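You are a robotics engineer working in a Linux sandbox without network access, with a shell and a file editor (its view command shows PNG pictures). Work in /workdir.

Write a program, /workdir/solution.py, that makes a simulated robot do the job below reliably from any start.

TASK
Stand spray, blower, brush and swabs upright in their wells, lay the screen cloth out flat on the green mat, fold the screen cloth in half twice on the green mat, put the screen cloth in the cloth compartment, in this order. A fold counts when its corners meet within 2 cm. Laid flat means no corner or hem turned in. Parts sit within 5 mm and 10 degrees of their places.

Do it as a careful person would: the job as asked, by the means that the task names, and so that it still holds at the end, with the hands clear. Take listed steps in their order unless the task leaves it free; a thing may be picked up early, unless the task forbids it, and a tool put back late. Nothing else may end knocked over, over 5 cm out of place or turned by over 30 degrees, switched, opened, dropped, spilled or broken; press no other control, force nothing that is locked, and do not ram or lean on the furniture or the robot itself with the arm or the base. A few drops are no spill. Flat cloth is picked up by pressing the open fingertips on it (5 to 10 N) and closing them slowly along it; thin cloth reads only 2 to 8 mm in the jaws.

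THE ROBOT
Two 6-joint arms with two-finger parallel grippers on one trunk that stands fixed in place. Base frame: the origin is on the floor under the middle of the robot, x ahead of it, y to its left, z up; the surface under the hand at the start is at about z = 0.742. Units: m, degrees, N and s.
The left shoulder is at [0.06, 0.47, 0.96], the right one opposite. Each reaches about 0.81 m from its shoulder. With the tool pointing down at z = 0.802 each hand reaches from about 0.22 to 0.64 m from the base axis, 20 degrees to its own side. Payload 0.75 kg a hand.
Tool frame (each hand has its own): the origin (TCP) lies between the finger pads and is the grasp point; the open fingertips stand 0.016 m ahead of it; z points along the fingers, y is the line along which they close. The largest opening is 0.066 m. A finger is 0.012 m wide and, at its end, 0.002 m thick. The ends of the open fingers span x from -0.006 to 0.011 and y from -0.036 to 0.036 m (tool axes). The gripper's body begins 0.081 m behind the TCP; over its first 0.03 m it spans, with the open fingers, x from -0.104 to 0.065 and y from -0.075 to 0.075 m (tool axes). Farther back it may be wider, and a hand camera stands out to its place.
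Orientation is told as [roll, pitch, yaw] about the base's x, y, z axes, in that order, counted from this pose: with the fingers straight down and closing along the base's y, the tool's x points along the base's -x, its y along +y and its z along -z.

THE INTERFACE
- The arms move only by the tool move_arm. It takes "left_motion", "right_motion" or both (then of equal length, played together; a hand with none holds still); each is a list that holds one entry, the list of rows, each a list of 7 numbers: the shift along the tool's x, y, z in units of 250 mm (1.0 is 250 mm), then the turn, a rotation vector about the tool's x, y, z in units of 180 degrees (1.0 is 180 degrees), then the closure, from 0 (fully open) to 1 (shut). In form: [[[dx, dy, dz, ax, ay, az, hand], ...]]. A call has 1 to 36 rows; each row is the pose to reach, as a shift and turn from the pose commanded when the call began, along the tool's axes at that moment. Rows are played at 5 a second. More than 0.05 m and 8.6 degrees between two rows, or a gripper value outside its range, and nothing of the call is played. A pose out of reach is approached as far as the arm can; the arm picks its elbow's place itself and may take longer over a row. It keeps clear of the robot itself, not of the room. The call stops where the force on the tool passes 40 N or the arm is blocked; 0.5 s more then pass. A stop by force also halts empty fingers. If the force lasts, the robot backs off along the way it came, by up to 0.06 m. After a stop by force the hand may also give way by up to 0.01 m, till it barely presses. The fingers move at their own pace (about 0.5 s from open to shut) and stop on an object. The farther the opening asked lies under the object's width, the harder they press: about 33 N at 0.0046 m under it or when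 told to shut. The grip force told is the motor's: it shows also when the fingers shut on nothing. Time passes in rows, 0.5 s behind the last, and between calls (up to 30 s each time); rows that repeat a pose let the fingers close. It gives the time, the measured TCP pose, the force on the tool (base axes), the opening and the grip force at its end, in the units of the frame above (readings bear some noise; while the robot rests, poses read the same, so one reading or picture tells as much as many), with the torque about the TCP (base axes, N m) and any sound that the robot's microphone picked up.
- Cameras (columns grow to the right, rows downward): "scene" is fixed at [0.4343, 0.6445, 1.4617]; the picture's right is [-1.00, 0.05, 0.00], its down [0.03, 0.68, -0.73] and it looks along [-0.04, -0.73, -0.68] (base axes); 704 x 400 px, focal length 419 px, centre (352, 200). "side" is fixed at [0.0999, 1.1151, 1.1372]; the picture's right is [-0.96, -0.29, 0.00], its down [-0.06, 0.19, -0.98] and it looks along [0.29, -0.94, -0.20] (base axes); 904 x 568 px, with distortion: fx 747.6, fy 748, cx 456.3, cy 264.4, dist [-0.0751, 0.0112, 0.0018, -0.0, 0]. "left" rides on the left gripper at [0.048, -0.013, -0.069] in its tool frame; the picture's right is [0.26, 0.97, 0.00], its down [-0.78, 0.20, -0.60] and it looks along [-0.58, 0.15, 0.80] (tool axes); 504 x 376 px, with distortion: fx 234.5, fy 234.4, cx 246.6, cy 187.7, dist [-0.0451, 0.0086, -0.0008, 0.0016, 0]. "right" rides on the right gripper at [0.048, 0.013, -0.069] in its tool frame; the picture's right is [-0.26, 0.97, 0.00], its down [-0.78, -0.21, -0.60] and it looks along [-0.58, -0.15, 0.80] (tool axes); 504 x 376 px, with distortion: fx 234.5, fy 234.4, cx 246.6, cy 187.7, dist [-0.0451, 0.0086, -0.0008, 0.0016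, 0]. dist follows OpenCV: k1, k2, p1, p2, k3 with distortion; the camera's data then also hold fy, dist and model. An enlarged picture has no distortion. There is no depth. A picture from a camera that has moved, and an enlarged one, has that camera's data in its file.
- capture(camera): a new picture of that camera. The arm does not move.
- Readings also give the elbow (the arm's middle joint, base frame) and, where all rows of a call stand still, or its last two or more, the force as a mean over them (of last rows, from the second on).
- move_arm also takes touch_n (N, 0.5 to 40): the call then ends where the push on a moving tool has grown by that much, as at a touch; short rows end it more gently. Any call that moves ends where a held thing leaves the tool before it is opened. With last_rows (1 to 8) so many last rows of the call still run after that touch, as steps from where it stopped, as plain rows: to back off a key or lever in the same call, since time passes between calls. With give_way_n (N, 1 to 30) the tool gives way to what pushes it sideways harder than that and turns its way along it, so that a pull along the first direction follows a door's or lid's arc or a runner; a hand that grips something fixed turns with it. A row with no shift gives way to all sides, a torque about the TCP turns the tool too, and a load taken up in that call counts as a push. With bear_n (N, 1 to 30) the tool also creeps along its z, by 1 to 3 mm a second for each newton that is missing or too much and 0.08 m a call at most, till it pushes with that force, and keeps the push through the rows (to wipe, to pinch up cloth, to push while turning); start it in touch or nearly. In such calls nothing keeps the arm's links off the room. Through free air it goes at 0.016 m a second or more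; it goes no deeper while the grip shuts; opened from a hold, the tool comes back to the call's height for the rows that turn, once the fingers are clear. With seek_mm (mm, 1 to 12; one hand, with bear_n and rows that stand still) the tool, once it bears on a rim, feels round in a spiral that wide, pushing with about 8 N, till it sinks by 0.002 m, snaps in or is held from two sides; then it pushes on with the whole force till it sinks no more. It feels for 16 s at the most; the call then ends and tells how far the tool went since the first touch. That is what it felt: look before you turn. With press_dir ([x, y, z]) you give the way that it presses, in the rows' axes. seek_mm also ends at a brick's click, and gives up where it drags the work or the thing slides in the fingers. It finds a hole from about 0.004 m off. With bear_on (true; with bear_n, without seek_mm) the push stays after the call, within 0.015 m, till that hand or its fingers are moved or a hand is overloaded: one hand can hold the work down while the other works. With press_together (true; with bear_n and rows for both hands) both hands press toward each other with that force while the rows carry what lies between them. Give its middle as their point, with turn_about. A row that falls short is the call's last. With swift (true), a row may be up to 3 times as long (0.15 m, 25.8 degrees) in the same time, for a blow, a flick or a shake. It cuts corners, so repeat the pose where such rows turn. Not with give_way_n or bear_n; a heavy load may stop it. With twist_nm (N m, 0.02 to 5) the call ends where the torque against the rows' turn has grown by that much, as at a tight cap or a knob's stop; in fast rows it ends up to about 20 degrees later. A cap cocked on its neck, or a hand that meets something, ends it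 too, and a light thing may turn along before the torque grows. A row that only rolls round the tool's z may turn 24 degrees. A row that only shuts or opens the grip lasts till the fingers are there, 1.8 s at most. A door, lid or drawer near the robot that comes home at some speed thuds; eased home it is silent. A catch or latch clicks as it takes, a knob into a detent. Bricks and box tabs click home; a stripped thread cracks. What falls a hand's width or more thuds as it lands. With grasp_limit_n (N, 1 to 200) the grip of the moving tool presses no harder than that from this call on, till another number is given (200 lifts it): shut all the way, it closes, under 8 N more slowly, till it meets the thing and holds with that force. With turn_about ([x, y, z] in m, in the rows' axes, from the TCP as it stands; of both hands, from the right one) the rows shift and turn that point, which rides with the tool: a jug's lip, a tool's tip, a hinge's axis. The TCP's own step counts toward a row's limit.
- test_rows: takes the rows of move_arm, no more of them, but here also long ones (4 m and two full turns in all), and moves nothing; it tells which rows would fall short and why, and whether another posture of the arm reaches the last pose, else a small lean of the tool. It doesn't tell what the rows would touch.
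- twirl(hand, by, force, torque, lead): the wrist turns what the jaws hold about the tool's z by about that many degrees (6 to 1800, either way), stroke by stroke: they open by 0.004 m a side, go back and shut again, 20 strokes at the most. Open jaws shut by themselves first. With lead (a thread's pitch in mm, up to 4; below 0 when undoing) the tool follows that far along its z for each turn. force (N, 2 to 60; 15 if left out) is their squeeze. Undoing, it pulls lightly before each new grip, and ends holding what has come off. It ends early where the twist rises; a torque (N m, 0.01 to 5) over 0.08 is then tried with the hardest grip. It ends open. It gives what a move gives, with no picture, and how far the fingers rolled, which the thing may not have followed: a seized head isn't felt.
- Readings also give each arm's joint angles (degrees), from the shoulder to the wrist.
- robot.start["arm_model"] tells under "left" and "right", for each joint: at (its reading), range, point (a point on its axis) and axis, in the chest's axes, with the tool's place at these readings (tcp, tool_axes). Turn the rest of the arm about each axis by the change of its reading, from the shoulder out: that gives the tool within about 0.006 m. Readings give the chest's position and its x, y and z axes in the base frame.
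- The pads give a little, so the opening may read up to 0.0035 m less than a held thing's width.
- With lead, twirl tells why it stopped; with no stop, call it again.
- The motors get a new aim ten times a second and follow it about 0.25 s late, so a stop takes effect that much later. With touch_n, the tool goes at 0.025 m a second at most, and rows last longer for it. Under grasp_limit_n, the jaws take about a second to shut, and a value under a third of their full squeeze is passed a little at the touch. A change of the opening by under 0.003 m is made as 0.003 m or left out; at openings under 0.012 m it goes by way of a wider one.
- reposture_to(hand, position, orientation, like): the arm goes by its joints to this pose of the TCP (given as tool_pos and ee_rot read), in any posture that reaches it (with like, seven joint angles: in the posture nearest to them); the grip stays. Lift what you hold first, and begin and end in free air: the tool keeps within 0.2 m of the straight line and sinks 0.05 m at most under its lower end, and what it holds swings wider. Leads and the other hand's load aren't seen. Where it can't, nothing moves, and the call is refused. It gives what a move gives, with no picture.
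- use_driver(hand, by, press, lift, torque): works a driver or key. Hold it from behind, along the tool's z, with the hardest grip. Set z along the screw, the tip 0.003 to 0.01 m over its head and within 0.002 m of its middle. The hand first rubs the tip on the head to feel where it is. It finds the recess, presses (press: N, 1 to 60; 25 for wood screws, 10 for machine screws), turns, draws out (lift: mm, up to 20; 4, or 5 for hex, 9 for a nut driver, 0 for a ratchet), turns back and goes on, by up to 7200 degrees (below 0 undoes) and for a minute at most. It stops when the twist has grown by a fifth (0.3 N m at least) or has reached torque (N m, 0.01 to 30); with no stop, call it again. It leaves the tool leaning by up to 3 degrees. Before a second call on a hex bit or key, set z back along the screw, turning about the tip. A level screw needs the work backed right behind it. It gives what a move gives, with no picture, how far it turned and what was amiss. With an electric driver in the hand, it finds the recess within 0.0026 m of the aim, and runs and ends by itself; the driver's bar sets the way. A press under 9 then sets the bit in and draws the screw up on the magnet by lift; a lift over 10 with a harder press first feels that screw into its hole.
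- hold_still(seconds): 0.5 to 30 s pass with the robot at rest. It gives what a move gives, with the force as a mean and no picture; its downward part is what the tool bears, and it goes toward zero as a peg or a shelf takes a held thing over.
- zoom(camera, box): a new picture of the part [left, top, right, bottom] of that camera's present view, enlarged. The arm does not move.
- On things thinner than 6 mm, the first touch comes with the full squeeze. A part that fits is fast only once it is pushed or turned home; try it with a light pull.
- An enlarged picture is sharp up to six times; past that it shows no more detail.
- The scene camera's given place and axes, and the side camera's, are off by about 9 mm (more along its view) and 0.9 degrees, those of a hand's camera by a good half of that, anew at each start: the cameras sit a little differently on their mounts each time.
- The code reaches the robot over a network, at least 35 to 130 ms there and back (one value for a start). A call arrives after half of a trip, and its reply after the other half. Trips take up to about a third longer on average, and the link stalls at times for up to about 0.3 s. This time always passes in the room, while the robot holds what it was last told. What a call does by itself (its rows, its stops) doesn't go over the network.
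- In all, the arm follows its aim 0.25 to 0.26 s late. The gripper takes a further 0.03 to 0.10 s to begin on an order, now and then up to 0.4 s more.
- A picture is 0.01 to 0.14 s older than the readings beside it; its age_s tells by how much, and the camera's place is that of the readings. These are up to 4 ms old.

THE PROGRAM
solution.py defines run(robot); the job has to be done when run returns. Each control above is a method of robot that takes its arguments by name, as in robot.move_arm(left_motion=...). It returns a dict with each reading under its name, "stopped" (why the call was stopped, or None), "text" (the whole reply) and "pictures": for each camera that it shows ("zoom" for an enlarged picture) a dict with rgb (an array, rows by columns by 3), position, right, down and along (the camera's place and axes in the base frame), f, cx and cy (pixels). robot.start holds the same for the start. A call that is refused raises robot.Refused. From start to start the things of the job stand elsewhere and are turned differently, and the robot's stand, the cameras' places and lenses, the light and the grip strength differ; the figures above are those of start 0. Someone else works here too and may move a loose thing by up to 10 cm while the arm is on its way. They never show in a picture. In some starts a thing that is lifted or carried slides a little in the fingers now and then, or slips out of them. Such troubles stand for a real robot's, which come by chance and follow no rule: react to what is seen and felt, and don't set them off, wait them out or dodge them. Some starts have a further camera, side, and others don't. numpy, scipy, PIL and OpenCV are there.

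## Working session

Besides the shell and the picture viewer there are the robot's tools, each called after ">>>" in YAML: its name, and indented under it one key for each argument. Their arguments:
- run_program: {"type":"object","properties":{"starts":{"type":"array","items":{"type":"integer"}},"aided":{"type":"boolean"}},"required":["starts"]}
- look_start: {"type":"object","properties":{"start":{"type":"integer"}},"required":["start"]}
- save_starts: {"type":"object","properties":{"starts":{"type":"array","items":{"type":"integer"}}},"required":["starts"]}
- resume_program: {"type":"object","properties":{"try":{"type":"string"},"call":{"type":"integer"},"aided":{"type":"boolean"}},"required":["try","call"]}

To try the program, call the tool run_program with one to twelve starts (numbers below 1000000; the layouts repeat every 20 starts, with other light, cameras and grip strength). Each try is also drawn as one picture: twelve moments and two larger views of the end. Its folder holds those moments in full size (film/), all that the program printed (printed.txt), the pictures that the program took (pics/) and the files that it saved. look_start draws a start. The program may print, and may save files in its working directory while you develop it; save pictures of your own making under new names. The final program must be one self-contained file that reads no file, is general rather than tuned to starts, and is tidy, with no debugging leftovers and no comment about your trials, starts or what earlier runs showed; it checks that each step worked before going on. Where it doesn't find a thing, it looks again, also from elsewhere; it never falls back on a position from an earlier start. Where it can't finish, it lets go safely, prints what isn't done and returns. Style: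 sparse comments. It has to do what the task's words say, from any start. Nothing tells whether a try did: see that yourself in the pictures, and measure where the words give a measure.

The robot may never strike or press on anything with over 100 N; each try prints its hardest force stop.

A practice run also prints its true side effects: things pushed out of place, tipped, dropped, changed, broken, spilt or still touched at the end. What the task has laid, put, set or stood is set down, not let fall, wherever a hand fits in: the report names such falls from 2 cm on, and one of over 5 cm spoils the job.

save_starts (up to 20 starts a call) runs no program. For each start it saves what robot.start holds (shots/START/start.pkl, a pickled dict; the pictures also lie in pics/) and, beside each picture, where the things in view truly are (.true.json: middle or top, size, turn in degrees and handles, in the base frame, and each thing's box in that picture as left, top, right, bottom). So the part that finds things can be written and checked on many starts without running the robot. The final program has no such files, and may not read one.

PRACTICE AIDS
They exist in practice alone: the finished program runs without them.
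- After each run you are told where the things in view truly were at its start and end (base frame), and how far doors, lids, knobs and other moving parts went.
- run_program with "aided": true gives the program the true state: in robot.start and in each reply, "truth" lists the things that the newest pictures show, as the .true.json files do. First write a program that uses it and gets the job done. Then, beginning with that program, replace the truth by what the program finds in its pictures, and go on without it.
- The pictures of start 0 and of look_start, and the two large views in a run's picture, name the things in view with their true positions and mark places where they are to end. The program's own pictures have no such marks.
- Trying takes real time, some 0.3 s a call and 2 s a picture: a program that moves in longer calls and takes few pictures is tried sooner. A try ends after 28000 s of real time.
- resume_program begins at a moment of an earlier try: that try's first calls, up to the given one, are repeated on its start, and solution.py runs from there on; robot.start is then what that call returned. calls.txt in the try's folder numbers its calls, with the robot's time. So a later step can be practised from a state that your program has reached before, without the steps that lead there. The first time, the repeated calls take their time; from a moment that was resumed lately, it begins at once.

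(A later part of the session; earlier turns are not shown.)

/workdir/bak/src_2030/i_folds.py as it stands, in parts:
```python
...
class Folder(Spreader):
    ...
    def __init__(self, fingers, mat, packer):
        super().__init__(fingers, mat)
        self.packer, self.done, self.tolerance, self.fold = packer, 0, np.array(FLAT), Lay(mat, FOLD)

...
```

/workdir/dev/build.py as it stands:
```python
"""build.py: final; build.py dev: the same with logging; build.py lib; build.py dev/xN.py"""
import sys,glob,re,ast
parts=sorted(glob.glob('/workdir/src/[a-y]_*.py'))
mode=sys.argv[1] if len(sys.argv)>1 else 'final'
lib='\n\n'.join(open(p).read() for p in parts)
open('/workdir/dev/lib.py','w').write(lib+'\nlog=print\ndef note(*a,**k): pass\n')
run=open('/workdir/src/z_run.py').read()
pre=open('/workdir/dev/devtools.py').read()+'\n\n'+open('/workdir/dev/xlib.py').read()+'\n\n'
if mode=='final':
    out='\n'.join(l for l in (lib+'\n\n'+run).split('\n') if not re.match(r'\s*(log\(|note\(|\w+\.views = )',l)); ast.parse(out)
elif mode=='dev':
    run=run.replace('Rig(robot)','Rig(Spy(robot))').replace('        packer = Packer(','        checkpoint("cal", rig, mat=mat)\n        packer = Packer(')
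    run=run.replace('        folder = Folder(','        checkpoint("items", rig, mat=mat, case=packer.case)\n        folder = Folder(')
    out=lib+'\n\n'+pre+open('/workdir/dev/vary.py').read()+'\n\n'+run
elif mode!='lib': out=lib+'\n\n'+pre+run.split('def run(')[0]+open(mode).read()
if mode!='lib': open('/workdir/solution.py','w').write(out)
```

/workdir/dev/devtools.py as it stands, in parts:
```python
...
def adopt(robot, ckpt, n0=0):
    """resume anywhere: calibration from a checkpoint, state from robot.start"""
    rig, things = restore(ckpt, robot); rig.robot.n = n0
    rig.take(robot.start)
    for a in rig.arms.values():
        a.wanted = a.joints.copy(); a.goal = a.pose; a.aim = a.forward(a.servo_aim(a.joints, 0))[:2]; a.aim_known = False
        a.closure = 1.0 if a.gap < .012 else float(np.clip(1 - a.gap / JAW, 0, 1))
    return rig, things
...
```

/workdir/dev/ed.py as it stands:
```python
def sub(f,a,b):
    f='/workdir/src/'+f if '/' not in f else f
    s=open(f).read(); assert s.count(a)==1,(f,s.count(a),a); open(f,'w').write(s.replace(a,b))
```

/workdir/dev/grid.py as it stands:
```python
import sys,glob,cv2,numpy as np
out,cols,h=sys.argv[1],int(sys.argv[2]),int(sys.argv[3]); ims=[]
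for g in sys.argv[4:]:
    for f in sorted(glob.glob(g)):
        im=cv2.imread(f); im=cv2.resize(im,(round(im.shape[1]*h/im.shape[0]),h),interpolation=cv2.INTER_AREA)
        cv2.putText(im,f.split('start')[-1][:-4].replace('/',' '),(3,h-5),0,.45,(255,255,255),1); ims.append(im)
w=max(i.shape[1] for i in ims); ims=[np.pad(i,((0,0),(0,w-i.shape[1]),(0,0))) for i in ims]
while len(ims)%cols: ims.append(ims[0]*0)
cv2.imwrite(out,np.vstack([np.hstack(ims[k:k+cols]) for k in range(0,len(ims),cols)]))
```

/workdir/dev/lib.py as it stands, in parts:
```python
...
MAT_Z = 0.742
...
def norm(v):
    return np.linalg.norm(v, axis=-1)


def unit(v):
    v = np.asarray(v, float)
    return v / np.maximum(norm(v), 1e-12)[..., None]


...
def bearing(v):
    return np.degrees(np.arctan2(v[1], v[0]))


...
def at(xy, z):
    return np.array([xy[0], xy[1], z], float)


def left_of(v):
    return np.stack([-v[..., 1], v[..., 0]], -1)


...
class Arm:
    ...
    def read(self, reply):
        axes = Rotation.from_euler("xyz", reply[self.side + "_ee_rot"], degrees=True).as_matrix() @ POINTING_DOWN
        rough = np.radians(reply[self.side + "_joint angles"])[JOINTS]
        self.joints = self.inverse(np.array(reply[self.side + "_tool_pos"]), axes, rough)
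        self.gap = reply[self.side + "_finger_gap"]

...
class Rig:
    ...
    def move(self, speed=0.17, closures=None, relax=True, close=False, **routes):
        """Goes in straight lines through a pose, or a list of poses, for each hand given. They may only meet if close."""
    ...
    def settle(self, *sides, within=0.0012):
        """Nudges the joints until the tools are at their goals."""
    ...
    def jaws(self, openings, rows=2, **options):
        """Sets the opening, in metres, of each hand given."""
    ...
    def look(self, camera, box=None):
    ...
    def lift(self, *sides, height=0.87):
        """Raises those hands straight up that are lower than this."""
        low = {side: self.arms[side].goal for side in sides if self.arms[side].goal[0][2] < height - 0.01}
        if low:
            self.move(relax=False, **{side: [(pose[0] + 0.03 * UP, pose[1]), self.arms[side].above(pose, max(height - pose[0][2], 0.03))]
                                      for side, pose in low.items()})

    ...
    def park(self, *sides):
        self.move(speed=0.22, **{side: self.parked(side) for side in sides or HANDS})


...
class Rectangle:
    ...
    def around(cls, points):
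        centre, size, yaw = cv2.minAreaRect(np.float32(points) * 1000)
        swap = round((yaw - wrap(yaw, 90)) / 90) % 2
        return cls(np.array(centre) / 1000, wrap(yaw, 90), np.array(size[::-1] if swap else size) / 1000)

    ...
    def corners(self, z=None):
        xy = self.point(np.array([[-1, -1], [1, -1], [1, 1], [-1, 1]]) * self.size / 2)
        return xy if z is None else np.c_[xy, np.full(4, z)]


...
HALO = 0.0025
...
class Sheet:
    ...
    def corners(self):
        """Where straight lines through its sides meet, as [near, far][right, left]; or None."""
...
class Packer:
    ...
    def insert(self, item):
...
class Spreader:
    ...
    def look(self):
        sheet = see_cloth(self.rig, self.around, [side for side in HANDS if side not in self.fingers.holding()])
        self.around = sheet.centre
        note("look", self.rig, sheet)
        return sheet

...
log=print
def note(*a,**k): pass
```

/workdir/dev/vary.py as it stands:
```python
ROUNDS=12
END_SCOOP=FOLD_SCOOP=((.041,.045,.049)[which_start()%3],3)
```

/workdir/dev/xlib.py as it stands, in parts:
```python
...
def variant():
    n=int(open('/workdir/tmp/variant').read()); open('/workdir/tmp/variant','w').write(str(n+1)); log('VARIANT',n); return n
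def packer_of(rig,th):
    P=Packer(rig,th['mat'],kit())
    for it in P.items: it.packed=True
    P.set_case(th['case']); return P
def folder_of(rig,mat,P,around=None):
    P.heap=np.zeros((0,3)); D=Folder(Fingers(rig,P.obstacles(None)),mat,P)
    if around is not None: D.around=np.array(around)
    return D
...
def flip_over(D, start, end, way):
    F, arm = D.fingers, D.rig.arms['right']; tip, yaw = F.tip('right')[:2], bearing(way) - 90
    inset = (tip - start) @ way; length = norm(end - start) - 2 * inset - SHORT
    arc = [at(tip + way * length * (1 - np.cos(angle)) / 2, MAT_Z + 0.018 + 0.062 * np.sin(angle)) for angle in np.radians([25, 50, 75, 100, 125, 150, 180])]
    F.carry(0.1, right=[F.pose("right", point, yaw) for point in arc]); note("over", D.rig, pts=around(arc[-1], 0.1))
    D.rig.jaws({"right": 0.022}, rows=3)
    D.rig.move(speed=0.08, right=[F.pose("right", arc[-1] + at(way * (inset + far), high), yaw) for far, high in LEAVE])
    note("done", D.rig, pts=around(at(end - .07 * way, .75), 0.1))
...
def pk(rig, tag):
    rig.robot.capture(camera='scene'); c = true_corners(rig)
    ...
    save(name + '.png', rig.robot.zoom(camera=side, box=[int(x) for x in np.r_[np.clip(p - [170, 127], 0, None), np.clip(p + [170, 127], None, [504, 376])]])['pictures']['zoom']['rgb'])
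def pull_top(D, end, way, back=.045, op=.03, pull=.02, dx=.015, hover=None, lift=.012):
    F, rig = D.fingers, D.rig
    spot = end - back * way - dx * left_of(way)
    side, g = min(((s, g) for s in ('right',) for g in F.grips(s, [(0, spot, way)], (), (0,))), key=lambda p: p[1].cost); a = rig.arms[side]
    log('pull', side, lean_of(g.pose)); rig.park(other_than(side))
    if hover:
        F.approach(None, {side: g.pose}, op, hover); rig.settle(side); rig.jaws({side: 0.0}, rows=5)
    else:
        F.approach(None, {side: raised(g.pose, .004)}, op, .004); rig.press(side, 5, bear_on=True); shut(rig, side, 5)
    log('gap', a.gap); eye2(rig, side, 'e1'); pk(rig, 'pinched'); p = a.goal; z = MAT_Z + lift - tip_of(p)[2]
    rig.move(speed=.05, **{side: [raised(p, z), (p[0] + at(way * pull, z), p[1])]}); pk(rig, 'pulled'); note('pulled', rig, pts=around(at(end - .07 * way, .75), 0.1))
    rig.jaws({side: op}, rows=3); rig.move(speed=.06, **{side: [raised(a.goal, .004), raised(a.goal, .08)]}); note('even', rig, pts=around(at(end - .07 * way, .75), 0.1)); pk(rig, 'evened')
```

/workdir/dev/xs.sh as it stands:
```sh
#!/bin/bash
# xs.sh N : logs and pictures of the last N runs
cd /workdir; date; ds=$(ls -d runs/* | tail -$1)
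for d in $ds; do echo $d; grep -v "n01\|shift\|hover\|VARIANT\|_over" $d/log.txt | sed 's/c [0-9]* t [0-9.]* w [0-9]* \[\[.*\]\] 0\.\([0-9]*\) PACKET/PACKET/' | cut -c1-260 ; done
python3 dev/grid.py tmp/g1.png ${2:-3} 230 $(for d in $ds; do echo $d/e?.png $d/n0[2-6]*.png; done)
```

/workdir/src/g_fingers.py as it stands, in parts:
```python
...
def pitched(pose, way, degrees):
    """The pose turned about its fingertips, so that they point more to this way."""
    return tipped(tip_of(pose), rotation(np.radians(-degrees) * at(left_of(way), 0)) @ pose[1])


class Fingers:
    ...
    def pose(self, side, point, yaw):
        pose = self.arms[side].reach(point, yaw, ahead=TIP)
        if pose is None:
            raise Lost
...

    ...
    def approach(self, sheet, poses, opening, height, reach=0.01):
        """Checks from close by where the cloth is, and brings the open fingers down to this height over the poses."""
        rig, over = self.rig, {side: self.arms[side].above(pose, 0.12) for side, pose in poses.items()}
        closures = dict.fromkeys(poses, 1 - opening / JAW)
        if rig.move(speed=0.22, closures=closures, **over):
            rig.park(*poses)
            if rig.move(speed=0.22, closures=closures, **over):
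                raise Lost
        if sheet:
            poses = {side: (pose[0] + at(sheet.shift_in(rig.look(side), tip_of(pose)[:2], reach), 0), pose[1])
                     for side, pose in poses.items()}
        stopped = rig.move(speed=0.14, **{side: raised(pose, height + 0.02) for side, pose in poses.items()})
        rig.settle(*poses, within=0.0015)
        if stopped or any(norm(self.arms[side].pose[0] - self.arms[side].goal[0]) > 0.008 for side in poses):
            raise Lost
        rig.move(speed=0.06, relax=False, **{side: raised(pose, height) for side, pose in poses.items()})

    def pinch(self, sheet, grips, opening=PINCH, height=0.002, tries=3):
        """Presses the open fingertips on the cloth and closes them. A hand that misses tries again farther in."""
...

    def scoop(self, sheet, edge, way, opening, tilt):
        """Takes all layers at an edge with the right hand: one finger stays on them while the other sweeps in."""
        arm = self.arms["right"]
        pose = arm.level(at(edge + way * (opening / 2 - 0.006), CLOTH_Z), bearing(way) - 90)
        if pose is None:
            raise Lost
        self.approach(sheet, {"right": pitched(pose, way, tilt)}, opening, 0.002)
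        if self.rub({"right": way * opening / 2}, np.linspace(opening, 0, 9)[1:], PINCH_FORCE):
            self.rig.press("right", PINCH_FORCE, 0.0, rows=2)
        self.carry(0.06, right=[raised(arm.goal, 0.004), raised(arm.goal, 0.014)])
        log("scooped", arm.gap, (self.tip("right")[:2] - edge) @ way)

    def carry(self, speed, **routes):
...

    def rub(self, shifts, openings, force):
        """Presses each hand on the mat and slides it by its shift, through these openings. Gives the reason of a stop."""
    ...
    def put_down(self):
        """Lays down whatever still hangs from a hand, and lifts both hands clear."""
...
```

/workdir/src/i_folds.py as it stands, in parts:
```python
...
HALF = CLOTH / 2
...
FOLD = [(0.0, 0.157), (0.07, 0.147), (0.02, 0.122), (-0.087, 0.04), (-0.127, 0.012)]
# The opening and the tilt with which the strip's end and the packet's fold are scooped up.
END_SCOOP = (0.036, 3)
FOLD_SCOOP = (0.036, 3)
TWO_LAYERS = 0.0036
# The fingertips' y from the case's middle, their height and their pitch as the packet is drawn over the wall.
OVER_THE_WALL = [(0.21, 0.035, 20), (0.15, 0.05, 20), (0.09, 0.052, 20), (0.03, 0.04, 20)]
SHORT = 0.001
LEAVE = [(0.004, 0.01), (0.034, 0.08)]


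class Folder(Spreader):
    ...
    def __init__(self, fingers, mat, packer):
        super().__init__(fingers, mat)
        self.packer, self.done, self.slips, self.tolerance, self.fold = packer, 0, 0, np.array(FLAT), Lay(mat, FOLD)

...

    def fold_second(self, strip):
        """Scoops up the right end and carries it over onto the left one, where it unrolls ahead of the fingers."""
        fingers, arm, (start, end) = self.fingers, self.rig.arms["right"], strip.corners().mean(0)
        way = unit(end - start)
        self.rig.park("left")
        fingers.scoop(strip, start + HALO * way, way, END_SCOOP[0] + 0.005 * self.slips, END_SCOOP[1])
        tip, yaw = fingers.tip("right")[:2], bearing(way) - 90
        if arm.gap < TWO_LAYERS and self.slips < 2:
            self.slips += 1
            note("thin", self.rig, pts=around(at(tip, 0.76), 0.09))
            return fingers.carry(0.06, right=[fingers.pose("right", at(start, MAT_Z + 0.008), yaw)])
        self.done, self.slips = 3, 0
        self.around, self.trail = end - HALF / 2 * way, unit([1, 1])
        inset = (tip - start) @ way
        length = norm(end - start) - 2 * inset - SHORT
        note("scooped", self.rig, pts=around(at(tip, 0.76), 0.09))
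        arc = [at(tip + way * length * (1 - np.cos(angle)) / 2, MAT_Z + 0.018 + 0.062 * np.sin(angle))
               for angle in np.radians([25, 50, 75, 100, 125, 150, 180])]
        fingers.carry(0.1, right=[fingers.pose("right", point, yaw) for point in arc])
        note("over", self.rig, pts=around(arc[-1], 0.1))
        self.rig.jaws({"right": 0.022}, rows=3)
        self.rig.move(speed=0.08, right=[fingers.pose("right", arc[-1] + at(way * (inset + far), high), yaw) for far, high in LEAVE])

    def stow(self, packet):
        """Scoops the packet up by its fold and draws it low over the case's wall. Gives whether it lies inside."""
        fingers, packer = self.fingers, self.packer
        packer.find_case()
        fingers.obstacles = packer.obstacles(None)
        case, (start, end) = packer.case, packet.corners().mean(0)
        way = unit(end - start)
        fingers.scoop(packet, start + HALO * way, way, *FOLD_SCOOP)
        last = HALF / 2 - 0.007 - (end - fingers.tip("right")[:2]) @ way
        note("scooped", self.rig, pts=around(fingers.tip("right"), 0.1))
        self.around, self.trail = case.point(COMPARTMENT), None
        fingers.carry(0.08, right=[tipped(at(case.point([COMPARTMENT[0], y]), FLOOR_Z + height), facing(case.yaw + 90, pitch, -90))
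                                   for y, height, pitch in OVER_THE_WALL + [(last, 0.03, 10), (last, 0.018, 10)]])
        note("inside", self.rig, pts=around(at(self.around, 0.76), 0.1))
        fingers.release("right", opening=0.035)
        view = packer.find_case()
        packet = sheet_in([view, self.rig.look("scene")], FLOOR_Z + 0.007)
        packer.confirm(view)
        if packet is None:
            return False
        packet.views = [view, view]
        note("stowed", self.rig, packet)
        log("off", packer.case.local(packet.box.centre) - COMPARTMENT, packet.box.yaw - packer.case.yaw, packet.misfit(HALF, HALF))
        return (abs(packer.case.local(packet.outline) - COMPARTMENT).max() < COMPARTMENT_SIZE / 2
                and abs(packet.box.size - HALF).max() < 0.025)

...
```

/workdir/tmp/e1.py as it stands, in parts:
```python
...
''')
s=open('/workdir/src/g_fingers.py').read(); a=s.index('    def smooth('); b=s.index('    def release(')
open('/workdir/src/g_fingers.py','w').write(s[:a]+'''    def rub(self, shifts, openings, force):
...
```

```bash
cd /workdir; python3 - <<'EOF'
import sys; sys.path.insert(0,'dev')
from ed import sub
sub('src/g_fingers.py','''        rig.settle(*poses, within=0.0015)
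''','''        rig.settle(*poses, within=0.0015)
        log("  settled", [(s, ((a.pose[0] - a.goal[0]) * 1000).round(1), np.degrees(a.joints - a.wanted).round(1), a.aim_known) for s, a in self.arms.items() if s in poses])
''')
sub('dev/xlib.py','hover=None, lift=.012):','hover=None, lift=.012, px=0):')
sub('dev/xlib.py','(p[0] + at(way * pull, z), p[1])','(p[0] + at(way * pull - px * left_of(way), z), p[1])')
EOF
cat > dev/x42.py <<'EOF'
def run(robot):
  global SHORT
  try:
    rig, th = adopt(robot, '/workdir/runs/082_start92/items.ckpt', 395); mat = th['mat']; P = packer_of(rig, th)
    D = folder_of(rig, mat, P, (.40, -.09)); v = variant(); F = D.fingers; a = rig.arms['right']
    strip = D.look(); start, end = strip.corners().mean(0); way = unit(end - start); rig.park('left'); edge = start + HALO * way
    SHORT = .018
    F.scoop(strip, edge, way, .036, 3)
    flip_over(D, start, end, way); F.put_down(); pk(rig, 'flipped'); D.around = end - .07 * way
    pull_top(D, end, way, **[dict(back=.06, op=.032, dx=.03, px=.012, pull=.018), dict(back=.07, op=.03, dx=.02, px=.02, pull=.02, lift=.02),
       dict(back=.028, op=.04, hover=.008, lift=.016, dx=0, px=.01)][v])
  except Exception: log(traceback.format_exc())
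EOF
echo 0 > tmp/variant; python3 dev/build.py dev/x42.py
```

```text
(no output)
```

>>> resume_program:
  try: "082_start92"
  call: 395
  aided: true

```text
start 92: the program ran to its end; ended at 740 s after 41 calls; force stops 0; side effects: none; picture: runs/114_start92/film.png
truly, at the start (base frame, m): spray bottle middle [0.671, 0.18, 0.799], turned -5.0 degrees; air blower middle [0.531, 0.235, 0.802], turned -98.0 degrees; dust brush middle [0.54, 0.17, 0.795], turned -102.0 degrees; swab tube middle [0.41, 0.357, 0.784], turned 119.0 degrees; screen cloth middle [0.33, 0.152, 0.759], its own corners [[0.305, 0.256, 0.741], [0.335, 0.163, 0.741], [0.421, 0.034, 0.743], [0.272, 0.184, 0.772]], 20% lying open; green mat top [0.46, -0.12, 0.742], turned 90.0 degrees; cloth compartment top [0.386, -0.455, 0.744], turned -90.0 degrees; sound lead middle [0.376, 0.575, 0.743]; video plug middle [0.511, 0.671, 0.746], turned -90.0 degrees; sound plug middle [0.513, 0.604, 0.745], turned -90.0 degrees; sound plug middle [0.513, 0.546, 0.745], turned -90.0 degrees; network lead middle [0.376, 0.45, 0.743]; network plug middle [0.512, 0.479, 0.747], turned -90.0 degrees; network plug middle [0.512, 0.421, 0.747], turned -90.0 degrees
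truly, at the end (base frame, m): spray bottle middle [0.523, -0.38, 0.803], turned -52.0 degrees; air blower middle [0.523, -0.436, 0.806], turned -113.0 degrees; dust brush middle [0.522, -0.489, 0.799], turned -120.0 degrees; swab tube middle [0.523, -0.533, 0.788], turned 78.0 degrees; screen cloth middle [0.395, -0.026, 0.747], its own corners [[0.459, 0.046, 0.743], [0.466, 0.027, 0.749], [0.463, 0.05, 0.746], [0.466, 0.039, 0.745]], 27% lying open; green mat top [0.46, -0.12, 0.742], turned 90.0 degrees; sound lead middle [0.376, 0.575, 0.743]; network lead middle [0.376, 0.45, 0.743]; sound plug middle [0.513, 0.546, 0.745], turned -90.0 degrees; network plug middle [0.512, 0.479, 0.747], turned -90.0 degrees; sound plug middle [0.513, 0.604, 0.745], turned -90.0 degrees; network plug middle [0.512, 0.421, 0.747], turned -90.0 degrees; video plug middle [0.511, 0.671, 0.746], turned -90.0 degrees
```

>>> resume_program:
  try: "082_start92"
  call: 395
  aided: true

```text
start 92: the program ran to its end; ended at 737 s after 39 calls; force stops 0; side effects: none; picture: runs/115_start92/film.png
truly, at the start (base frame, m): spray bottle middle [0.671, 0.18, 0.799], turned -5.0 degrees; air blower middle [0.531, 0.235, 0.802], turned -98.0 degrees; dust brush middle [0.54, 0.17, 0.795], turned -102.0 degrees; swab tube middle [0.41, 0.357, 0.784], turned 119.0 degrees; screen cloth middle [0.33, 0.152, 0.759], its own corners [[0.305, 0.256, 0.741], [0.335, 0.163, 0.741], [0.421, 0.034, 0.743], [0.272, 0.184, 0.772]], 20% lying open; green mat top [0.46, -0.12, 0.742], turned 90.0 degrees; cloth compartment top [0.386, -0.455, 0.744], turned -90.0 degrees; sound lead middle [0.376, 0.575, 0.743]; video plug middle [0.511, 0.671, 0.746], turned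 -90.0 degrees; sound plug middle [0.513, 0.604, 0.745], turned -90.0 degrees; sound plug middle [0.513, 0.546, 0.745], turned -90.0 degrees; network lead middle [0.376, 0.45, 0.743]; network plug middle [0.512, 0.479, 0.747], turned -90.0 degrees; network plug middle [0.512, 0.421, 0.747], turned -90.0 degrees
truly, at the end (base frame, m): spray bottle middle [0.523, -0.38, 0.803], turned -52.0 degrees; air blower middle [0.523, -0.436, 0.806], turned -113.0 degrees; dust brush middle [0.522, -0.489, 0.799], turned -120.0 degrees; swab tube middle [0.523, -0.533, 0.788], turned 78.0 degrees; screen cloth middle [0.395, -0.03, 0.748], its own corners [[0.459, 0.045, 0.743], [0.463, 0.021, 0.749], [0.465, 0.049, 0.746], [0.466, 0.037, 0.745]], 27% lying open; green mat top [0.46, -0.12, 0.742], turned 90.0 degrees; sound lead middle [0.376, 0.575, 0.743]; network lead middle [0.376, 0.45, 0.743]; sound plug middle [0.513, 0.546, 0.745], turned -90.0 degrees; network plug middle [0.512, 0.479, 0.747], turned -90.0 degrees; sound plug middle [0.513, 0.604, 0.745], turned -90.0 degrees; network plug middle [0.512, 0.421, 0.747], turned -90.0 degrees; video plug middle [0.511, 0.671, 0.746], turned -90.0 degrees
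```

>>> resume_program:
  try: "082_start92"
  call: 395
  aided: true

```text
start 92: the program ran to its end; ended at 743 s after 41 calls; force stops 0; side effects: none; picture: runs/116_start92/film.png
truly, at the start (base frame, m): spray bottle middle [0.671, 0.18, 0.799], turned -5.0 degrees; air blower middle [0.531, 0.235, 0.802], turned -98.0 degrees; dust brush middle [0.54, 0.17, 0.795], turned -102.0 degrees; swab tube middle [0.41, 0.357, 0.784], turned 119.0 degrees; screen cloth middle [0.33, 0.152, 0.759], its own corners [[0.305, 0.256, 0.741], [0.335, 0.163, 0.741], [0.421, 0.034, 0.743], [0.272, 0.184, 0.772]], 20% lying open; green mat top [0.46, -0.12, 0.742], turned 90.0 degrees; cloth compartment top [0.386, -0.455, 0.744], turned -90.0 degrees; sound lead middle [0.376, 0.575, 0.743]; video plug middle [0.511, 0.671, 0.746], turned -90.0 degrees; sound plug middle [0.513, 0.604, 0.745], turned -90.0 degrees; sound plug middle [0.513, 0.546, 0.745], turned -90.0 degrees; network lead middle [0.376, 0.45, 0.743]; network plug middle [0.512, 0.479, 0.747], turned -90.0 degrees; network plug middle [0.512, 0.421, 0.747], turned -90.0 degrees
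truly, at the end (base frame, m): spray bottle middle [0.523, -0.38, 0.803], turned -52.0 degrees; air blower middle [0.523, -0.436, 0.806], turned -113.0 degrees; dust brush middle [0.522, -0.489, 0.799], turned -120.0 degrees; swab tube middle [0.523, -0.533, 0.788], turned 78.0 degrees; screen cloth middle [0.393, -0.032, 0.748], its own corners [[0.459, 0.044, 0.743], [0.451, 0.022, 0.755], [0.462, 0.046, 0.75], [0.466, 0.037, 0.747]], 26% lying open; green mat top [0.46, -0.12, 0.742], turned 90.0 degrees; cloth compartment top [0.386, -0.455, 0.744], turned -90.0 degrees; sound lead middle [0.376, 0.575, 0.743]; network lead middle [0.376, 0.45, 0.743]; sound plug middle [0.513, 0.546, 0.745], turned -90.0 degrees; network plug middle [0.512, 0.479, 0.747], turned -90.0 degrees; sound plug middle [0.513, 0.604, 0.745], turned -90.0 degrees; network plug middle [0.512, 0.421, 0.747], turned -90.0 degrees; video plug middle [0.511, 0.671, 0.746], turned -90.0 degrees
```

```bash
cd /workdir; dev/xs.sh 3 5
```

```text
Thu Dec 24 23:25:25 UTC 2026
runs/114_start92
  settled [('right', array([-0.1,  0.2,  0.1]), array([ 0. , -0. ,  0. , -0. , -0. , -0.1]), True)]
scooped 0.0029 0.023157339115598422
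n03_done PACKET max 30 [[-3, 7, 1], [-1, -18, 7], [-1, 12, 4], [4, 0, 4]] top 28 [0.066, 0.0221] 
flipped [[459, 46, 1], [461, 21, 7], [461, 51, 4], [466, 39, 4]] max 30 30 top 28
pull right 0.0
  settled [('right', array([ 0.6, -0. ,  0.6]), array([ 0. , -0.1, -0. , -0.2, -0.1, -0. ]), True)]
shut right 0.0022
gap 0.0022
pinched [[459, 46, 1], [459, 14, 6], [461, 50, 4], [466, 39, 4]] max 36 36 top 23
pulled [[459, 46, 1], [465, 22, 6], [463, 51, 4], [466, 39, 4]] max 29 29 top 26
n04_pulled PACKET max 30 [[-4, 7, 1], [2, -18, 6], [0, 12, 4], [3, 0, 4]] top 26 [0.066, 0.0022] 
n05_even PACKET max 23 [[-5, 5, 1], [3, -14, 7], [-1, 10, 4], [3, -2, 3]] top 21 [0.066, 0.0319] 
evened [[459, 46, 1], [466, 27, 7], [463, 50, 4], [466, 39, 3]] max 23 23 top 21
runs/115_start92
  settled [('right', array([0.6, 0.4, 0.5]), array([ 0. , -0. , -0.1, -0.2, -0. ,  0.4]), True)]
scooped 0.0023 0.026869686352610198
n03_done PACKET max 29 [[-4, 7, 1], [0, -18, 7], [1, 11, 4], [3, -1, 3]] top 28 [0.066, 0.0216] 
flipped [[459, 45, 1], [463, 20, 7], [464, 49, 4], [466, 37, 3]] max 29 29 top 28
pull right 0.0
  settled [('right', array([-0.8, -0.5, -1.1]), array([ 0. ,  0. ,  0.2,  0.1,  0. , -0.2]), True)]
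shut right 0.0
gap 0.0
pinched [[459, 45, 1], [463, 21, 7], [464, 49, 4], [466, 37, 3]] max 28 28 top 25
pulled [[459, 45, 1], [463, 21, 7], [465, 49, 4], [466, 37, 3]] max 28 28 top 25
n04_pulled PACKET max 28 [[-4, 7, 1], [0, -17, 7], [2, 11, 4], [3, -1, 3]] top 25 [0.066, 0.0] 
n05_even PACKET max 28 [[-4, 7, 1], [0, -17, 7], [2, 11, 4], [3, -1, 3]] top 25 [0.066, 0.0302] 
evened [[459, 45, 1], [463, 21, 7], [465, 49, 4], [466, 37, 3]] max 28 28 top 25
runs/116_start92
  settled [('right', array([1.1, 0.6, 0.6]), array([ 0. ,  0.1, -0.3, -0.2,  0.3,  0.1]), True)]
scooped 0.0029 0.026242718761948166
n03_done PACKET max 31 [[2, 7, 1], [-14, -17, 13], [4, 9, 10], [9, 0, 5]] top 39 [0.066, 0.0216] 
flipped [[459, 44, 1], [443, 20, 13], [461, 46, 10], [466, 37, 5]] max 32 32 top 39
pull right 2.0
  settled [('right', array([-0.5, -1.5, -2.3]), array([-0. , -0.2,  0.9, -0. , -0.5, -0.1]), True)]
gap 0.0018
pinched [[459, 44, 1], [449, 21, 13], [460, 44, 17], [466, 37, 6]] max 28 25 top 37
pulled [[459, 44, 1], [450, 22, 14], [461, 43, 19], [466, 37, 6]] max 27 24 top 38
n04_pulled PACKET max 27 [[0, 8, 1], [-9, -14, 14], [2, 6, 19], [7, 1, 6]] top 38 [0.066, 0.0018] 
n05_even PACKET max 26 [[-1, 7, 1], [-9, -15, 13], [3, 9, 8], [7, 0, 5]] top 36 [0.066, 0.0398] 
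evened [[459, 44, 1], [451, 22, 13], [462, 46, 8], [466, 37, 5]] max 27 26 top 36
```

View /workdir/tmp/g1.png

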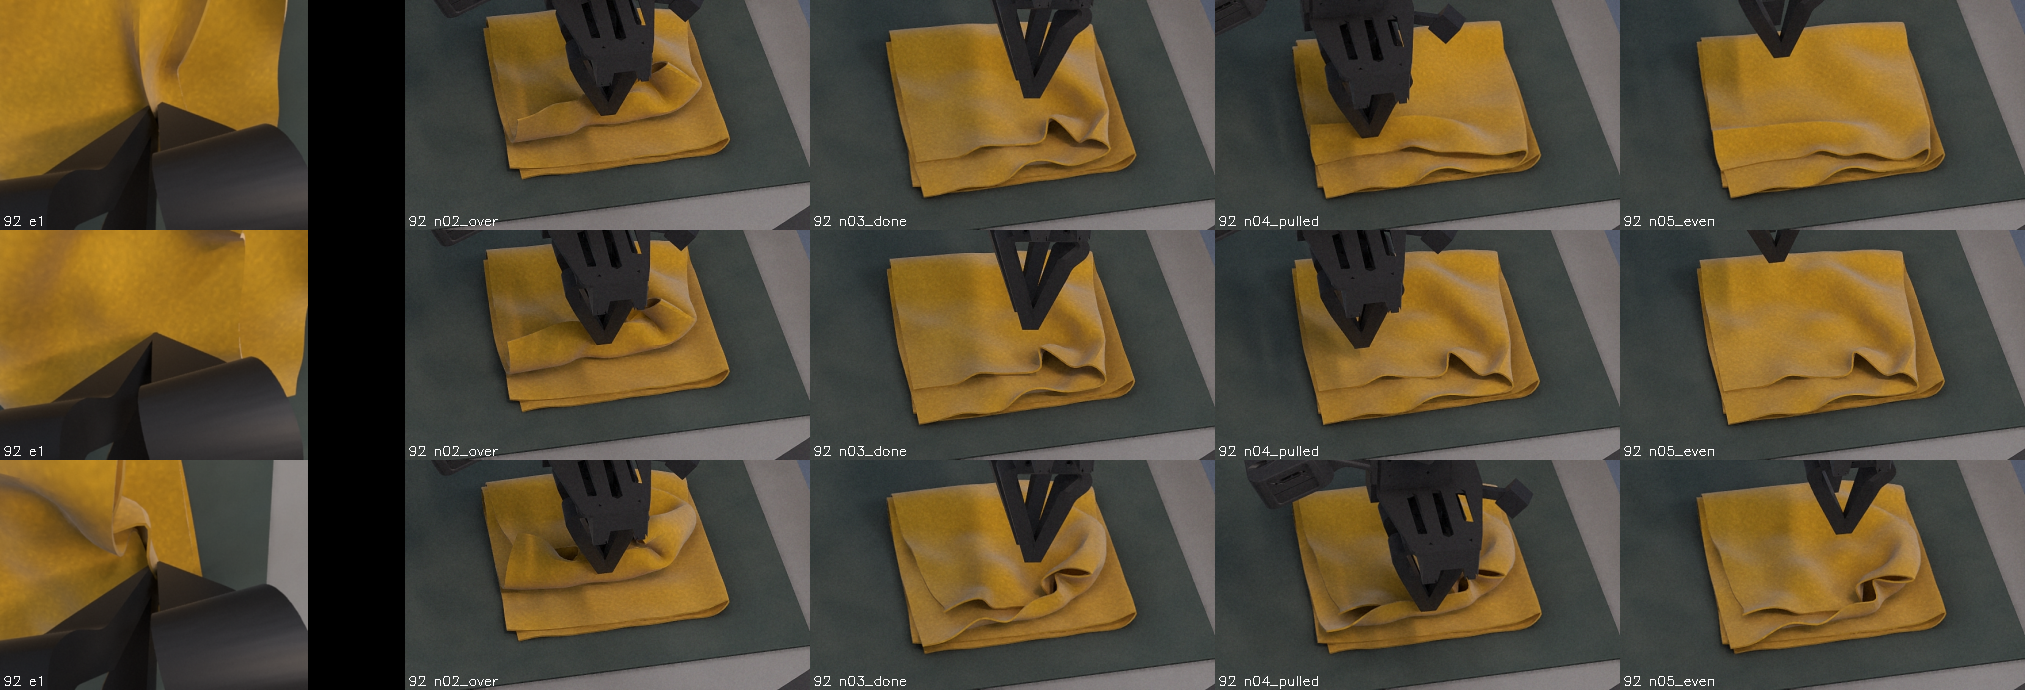

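```bash
cd /workdir; cp -r src bak/src_2330; python3 - <<'EOF'
import sys; sys.path.insert(0,'dev')
from ed import sub
f='src/i_folds.py'
s=open(f).read()
a=s.index('    def fold_second'); b=s.index('    def stow')
s=s[:a]+'''    def fold_second(self, strip):
        """Scoops up the right end and carries it over onto the left one, where it unrolls ahead of the fingers."""
        fingers, (start, end) = self.fingers, strip.corners().mean(0)
        way = unit(end - start)
        self.rig.park("left")
        fingers.scoop(strip, start + HALO * way, way)
        self.done, self.around, self.trail = 3, end - HALF / 2 * way, unit([1, 1])
        tip, yaw, uneven = fingers.tip("right")[:2], bearing(way) - 90, self.rig.arms["right"].gap < TWO_PLEATS
        inset = (tip - start) @ way
        length = norm(end - start) - 2 * inset - (LAG if uneven else 0.002)
        note("scooped", self.rig, pts=around(at(tip, 0.76), 0.09))
        arc = [at(tip + way * length * (1 - np.cos(angle)) / 2, MAT_Z + 0.018 + 0.062 * np.sin(angle))
               for angle in np.radians([25, 50, 75, 100, 125, 150, 180])]
        fingers.carry(0.1, right=[fingers.pose("right", point, yaw) for point in arc])
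        self.rig.jaws({"right": 0.022}, rows=3)
        self.rig.move(speed=0.08, right=[fingers.pose("right", arc[-1] + at(way * (inset + far), high), yaw)
                                         for far, high in ((0.004, 0.01), (0.034, 0.08))])
        note("flipped", self.rig, pts=around(at(self.around, 0.75), 0.1))
        if uneven:
            self.draw_top(end - BACK * way - ASIDE * left_of(way), way, LAG * way - PX * left_of(way))

    def draw_top(self, spot, way, shift):
        """Pinches up the top layer alone, moves it, and rubs the pleat open again."""
        fingers, grips = self.fingers, self.fingers.grips("right", [(0, spot, way)], (), (0,))
        if grips:
            fingers.pinch(None, {"right": grips[0]}, TOP_PINCH, 0.008)
            note("pinched", self.rig, pts=around(at(self.around, 0.75), 0.1))
            moved, yaw = fingers.tip("right") + at(shift, 0), bearing(way) - 90
            fingers.carry(0.05, right=[fingers.pose("right", point, yaw) for point in (moved, at(moved, MAT_Z + 0.008))])
            note("moved", self.rig, pts=around(at(self.around, 0.75), 0.1))
            fingers.rub({"right": 0 * way}, np.linspace(0, TOP_PINCH + 0.004, 8)[1:], 4)
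            self.rig.lift("right")
            note("evened", self.rig, pts=around(at(self.around, 0.75), 0.1))

'''+s[b:]
open(f,'w').write(s)
sub(f,'''# The opening and the tilt with which the strip's end and the packet's fold are scooped up.
END_SCOOP = (0.036, 3)
FOLD_SCOOP = (0.036, 3)
TWO_LAYERS = 0.0036
''','''# In a thinner grip only one of the two layers is pleated, and it comes down so far ahead of the other.
TWO_PLEATS = 0.0043
LAG = 0.019
TOP_PINCH = 0.034
BACK, ASIDE, PX = 0.058, 0.018, 0.007
''')
sub(f,'''SHORT = 0.001
LEAVE = [(0.004, 0.01), (0.034, 0.08)]
''','')
sub(f,'self.packer, self.done, self.slips, self.tolerance, self.fold = packer, 0, 0,','self.packer, self.done, self.tolerance, self.fold = packer, 0,')
sub(f,', way, *FOLD_SCOOP)',', way)')
g='src/g_fingers.py'
sub(g,'def scoop(self, sheet, edge, way, opening, tilt):','def scoop(self, sheet, edge, way, opening=0.036):')
sub(g,'pitched(pose, way, tilt)}','pitched(pose, way, 3)}')
EOF
echo "ROUNDS=16" > dev/vary.py
cat > dev/x43.py <<'EOF'
def run(robot):
  global BACK, ASIDE, PX, TOP_PINCH
  try:
    rig, th = adopt(robot, '/workdir/runs/082_start92/items.ckpt', 395); mat = th['mat']; P = packer_of(rig, th)
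    D = folder_of(rig, mat, P, (.40, -.09)); v = variant(); F = D.fingers; a = rig.arms['right']
    BACK, ASIDE, PX, TOP_PINCH = [(.058, .018, .007, .034), (.05, .01, .007, .036), (.07, .03, .007, .04)][v]
    D.fold_second(D.look())
  except Exception: log(traceback.format_exc())
EOF
sed -i 's/n01\\|shift\\|hover\\|VARIANT\\|_over/n01\\|shift\\|hover\\|VARIANT\\|_over\\|settled/' dev/xs.sh
echo 0 > tmp/variant; python3 dev/build.py dev/x43.py
```

```text
(no output)
```

>>> resume_program:
  try: "082_start92"
  call: 395
  aided: true

```text
start 92: the program ran to its end; ended at 746 s after 35 calls; force stops 0; side effects: none; picture: runs/117_start92/film.png
truly, at the start (base frame, m): spray bottle middle [0.671, 0.18, 0.799], turned -5.0 degrees; air blower middle [0.531, 0.235, 0.802], turned -98.0 degrees; dust brush middle [0.54, 0.17, 0.795], turned -102.0 degrees; swab tube middle [0.41, 0.357, 0.784], turned 119.0 degrees; screen cloth middle [0.33, 0.152, 0.759], its own corners [[0.305, 0.256, 0.741], [0.335, 0.163, 0.741], [0.421, 0.034, 0.743], [0.272, 0.184, 0.772]], 20% lying open; green mat top [0.46, -0.12, 0.742], turned 90.0 degrees; cloth compartment top [0.386, -0.455, 0.744], turned -90.0 degrees; sound lead middle [0.376, 0.575, 0.743]; video plug middle [0.511, 0.671, 0.746], turned -90.0 degrees; sound plug middle [0.513, 0.604, 0.745], turned -90.0 degrees; sound plug middle [0.513, 0.546, 0.745], turned -90.0 degrees; network lead middle [0.376, 0.45, 0.743]; network plug middle [0.512, 0.479, 0.747], turned -90.0 degrees; network plug middle [0.512, 0.421, 0.747], turned -90.0 degrees
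truly, at the end (base frame, m): spray bottle middle [0.523, -0.38, 0.803], turned -52.0 degrees; air blower middle [0.523, -0.436, 0.806], turned -113.0 degrees; dust brush middle [0.522, -0.489, 0.799], turned -120.0 degrees; swab tube middle [0.523, -0.533, 0.788], turned 78.0 degrees; screen cloth middle [0.394, -0.028, 0.747], its own corners [[0.46, 0.043, 0.743], [0.463, 0.038, 0.752], [0.462, 0.046, 0.746], [0.466, 0.036, 0.746]], 26% lying open; green mat top [0.46, -0.12, 0.742], turned 90.0 degrees; sound lead middle [0.376, 0.575, 0.743]; network lead middle [0.376, 0.45, 0.743]; sound plug middle [0.513, 0.546, 0.745], turned -90.0 degrees; network plug middle [0.512, 0.479, 0.747], turned -90.0 degrees; sound plug middle [0.513, 0.604, 0.745], turned -90.0 degrees; network plug middle [0.512, 0.421, 0.747], turned -90.0 degrees; video plug middle [0.511, 0.671, 0.746], turned -90.0 degrees
```

>>> resume_program:
  try: "082_start92"
  call: 395
  aided: true

```text
start 92: the program ran to its end; ended at 744 s after 38 calls; force stops 0; side effects: none; picture: runs/118_start92/film.png
truly, at the start (base frame, m): spray bottle middle [0.671, 0.18, 0.799], turned -5.0 degrees; air blower middle [0.531, 0.235, 0.802], turned -98.0 degrees; dust brush middle [0.54, 0.17, 0.795], turned -102.0 degrees; swab tube middle [0.41, 0.357, 0.784], turned 119.0 degrees; screen cloth middle [0.33, 0.152, 0.759], its own corners [[0.305, 0.256, 0.741], [0.335, 0.163, 0.741], [0.421, 0.034, 0.743], [0.272, 0.184, 0.772]], 20% lying open; green mat top [0.46, -0.12, 0.742], turned 90.0 degrees; cloth compartment top [0.386, -0.455, 0.744], turned -90.0 degrees; sound lead middle [0.376, 0.575, 0.743]; video plug middle [0.511, 0.671, 0.746], turned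 -90.0 degrees; sound plug middle [0.513, 0.604, 0.745], turned -90.0 degrees; sound plug middle [0.513, 0.546, 0.745], turned -90.0 degrees; network lead middle [0.376, 0.45, 0.743]; network plug middle [0.512, 0.479, 0.747], turned -90.0 degrees; network plug middle [0.512, 0.421, 0.747], turned -90.0 degrees
truly, at the end (base frame, m): spray bottle middle [0.523, -0.38, 0.803], turned -52.0 degrees; air blower middle [0.523, -0.436, 0.806], turned -113.0 degrees; dust brush middle [0.522, -0.489, 0.799], turned -120.0 degrees; swab tube middle [0.523, -0.533, 0.788], turned 78.0 degrees; screen cloth middle [0.399, -0.02, 0.748], its own corners [[0.462, 0.045, 0.743], [0.467, 0.046, 0.754], [0.474, 0.054, 0.744], [0.468, 0.039, 0.745]], 27% lying open; green mat top [0.46, -0.12, 0.742], turned 90.0 degrees; cloth compartment top [0.386, -0.455, 0.744], turned -90.0 degrees; sound lead middle [0.376, 0.575, 0.743]; network lead middle [0.376, 0.45, 0.743]; sound plug middle [0.513, 0.546, 0.745], turned -90.0 degrees; network plug middle [0.512, 0.479, 0.747], turned -90.0 degrees; sound plug middle [0.513, 0.604, 0.745], turned -90.0 degrees; network plug middle [0.512, 0.421, 0.747], turned -90.0 degrees; video plug middle [0.511, 0.671, 0.746], turned -90.0 degrees
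```

>>> resume_program:
  try: "082_start92"
  call: 395
  aided: true

```text
start 92: the program ran to its end; ended at 741 s after 36 calls; force stops 0; side effects: none; picture: runs/119_start92/film.png
truly, at the start (base frame, m): spray bottle middle [0.671, 0.18, 0.799], turned -5.0 degrees; air blower middle [0.531, 0.235, 0.802], turned -98.0 degrees; dust brush middle [0.54, 0.17, 0.795], turned -102.0 degrees; swab tube middle [0.41, 0.357, 0.784], turned 119.0 degrees; screen cloth middle [0.33, 0.152, 0.759], its own corners [[0.305, 0.256, 0.741], [0.335, 0.163, 0.741], [0.421, 0.034, 0.743], [0.272, 0.184, 0.772]], 20% lying open; green mat top [0.46, -0.12, 0.742], turned 90.0 degrees; cloth compartment top [0.386, -0.455, 0.744], turned -90.0 degrees; sound lead middle [0.376, 0.575, 0.743]; video plug middle [0.511, 0.671, 0.746], turned -90.0 degrees; sound plug middle [0.513, 0.604, 0.745], turned -90.0 degrees; sound plug middle [0.513, 0.546, 0.745], turned -90.0 degrees; network lead middle [0.376, 0.45, 0.743]; network plug middle [0.512, 0.479, 0.747], turned -90.0 degrees; network plug middle [0.512, 0.421, 0.747], turned -90.0 degrees
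truly, at the end (base frame, m): spray bottle middle [0.523, -0.38, 0.803], turned -52.0 degrees; air blower middle [0.523, -0.436, 0.806], turned -113.0 degrees; dust brush middle [0.522, -0.489, 0.799], turned -120.0 degrees; swab tube middle [0.523, -0.533, 0.788], turned 78.0 degrees; screen cloth middle [0.399, -0.025, 0.748], its own corners [[0.463, 0.045, 0.743], [0.467, 0.044, 0.754], [0.467, 0.047, 0.745], [0.47, 0.039, 0.746]], 23% lying open; green mat top [0.46, -0.12, 0.742], turned 90.0 degrees; sound lead middle [0.376, 0.575, 0.743]; network lead middle [0.376, 0.45, 0.743]; sound plug middle [0.513, 0.546, 0.745], turned -90.0 degrees; network plug middle [0.512, 0.479, 0.747], turned -90.0 degrees; sound plug middle [0.513, 0.604, 0.745], turned -90.0 degrees; network plug middle [0.512, 0.421, 0.747], turned -90.0 degrees; video plug middle [0.511, 0.671, 0.746], turned -90.0 degrees
```

```bash
cd /workdir; dev/xs.sh 3 5
```

```text
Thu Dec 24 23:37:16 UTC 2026
runs/117_start92
scooped 0.0029 0.027438771720745277
n02_scooped c 410 t 705.4 w 27 [[0.459, 0.042, 0.743], [0.432, -0.247, 0.743], [0.433, -0.249, 0.743], [0.465, 0.035, 0.748]] 0.48 STRIP [1, -2, 0]=2 [6, -7, 5]=10 [0.066, 0.0029] 
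n03_flipped PACKET max 29 [[2, 6, 1], [-13, -15, 11], [2, 10, 9], [9, 0, 5]] top 43 [0.066, 0.0216] 
pinched [('right', 0.002)]
n04_pinched PACKET max 34 [[3, 7, 1], [-16, -18, 11], [4, 11, 8], [10, 0, 5]] top 32 [0.066, 0.002] 
n05_moved PACKET max 15 [[-1, 3, 1], [-8, -5, 7], [2, 7, 7], [7, -4, 5]] top 36 [0.066, 0.002] 
n06_evened PACKET max 10 [[-3, 2, 1], [0, -3, 10], [-1, 5, 4], [3, -5, 4]] top 24 [0.066, 0.0378] 
runs/118_start92
scooped 0.0029 0.02638617641044518
n02_scooped c 410 t 705.5 w 37 [[0.46, 0.044, 0.743], [0.426, -0.247, 0.756], [0.435, -0.252, 0.751], [0.466, 0.037, 0.748]] 0.48 STRIP [6, -7, 5]=10 [-9, 5, 5]=11 [0.066, 0.0029] 
n03_flipped PACKET max 30 [[0, 4, 1], [-12, -11, 19], [6, 8, 4], [6, -2, 3]] top 26 [0.066, 0.0217] 
pinched [('right', 0.0023)]
n04_pinched PACKET max 29 [[2, 2, 1], [-19, -5, 8], [9, 6, 5], [9, -4, 4]] top 31 [0.066, 0.0023] 
n05_moved PACKET max 23 [[-3, -3, 1], [-12, 6, 10], [9, 5, 2], [5, -9, 2]] top 36 [0.066, 0.0023] 
n06_evened PACKET max 16 [[-6, -1, 1], [-1, 0, 12], [6, 8, 2], [0, -7, 3]] top 24 [0.066, 0.0404] 
runs/119_start92
scooped 0.0029 0.026794704162328136
n02_scooped c 410 t 705.7 w 33 [[0.459, 0.044, 0.743], [0.434, -0.247, 0.743], [0.433, -0.249, 0.744], [0.466, 0.038, 0.748]] 0.48 STRIP [-1, -2, 1]=2 [7, -6, 5]=10 [0.066, 0.0029] 
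n03_flipped PACKET max 36 [[3, 8, 1], [-15, -17, 19], [3, 8, 5], [9, 2, 5]] top 29 [0.066, 0.0218] 
   [421] move_arm stopped: stopped in row 3 (right hand): the held thing left the tool; the commanded pose is now the measured one
pinched [('right', 0.0026)]
n04_pinched PACKET max 33 [[3, 8, 1], [-18, -17, 6], [5, 8, 5], [10, 2, 5]] top 36 [0.066, 0.0026] 
n05_moved PACKET max 27 [[2, 1, 1], [-17, 0, 11], [6, 3, 5], [9, -5, 5]] top 41 [0.066, 0.0026] 
n06_evened PACKET max 11 [[-4, 1, 1], [0, 0, 12], [0, 3, 3], [3, -5, 4]] top 24 [0.066, 0.0445] 
```

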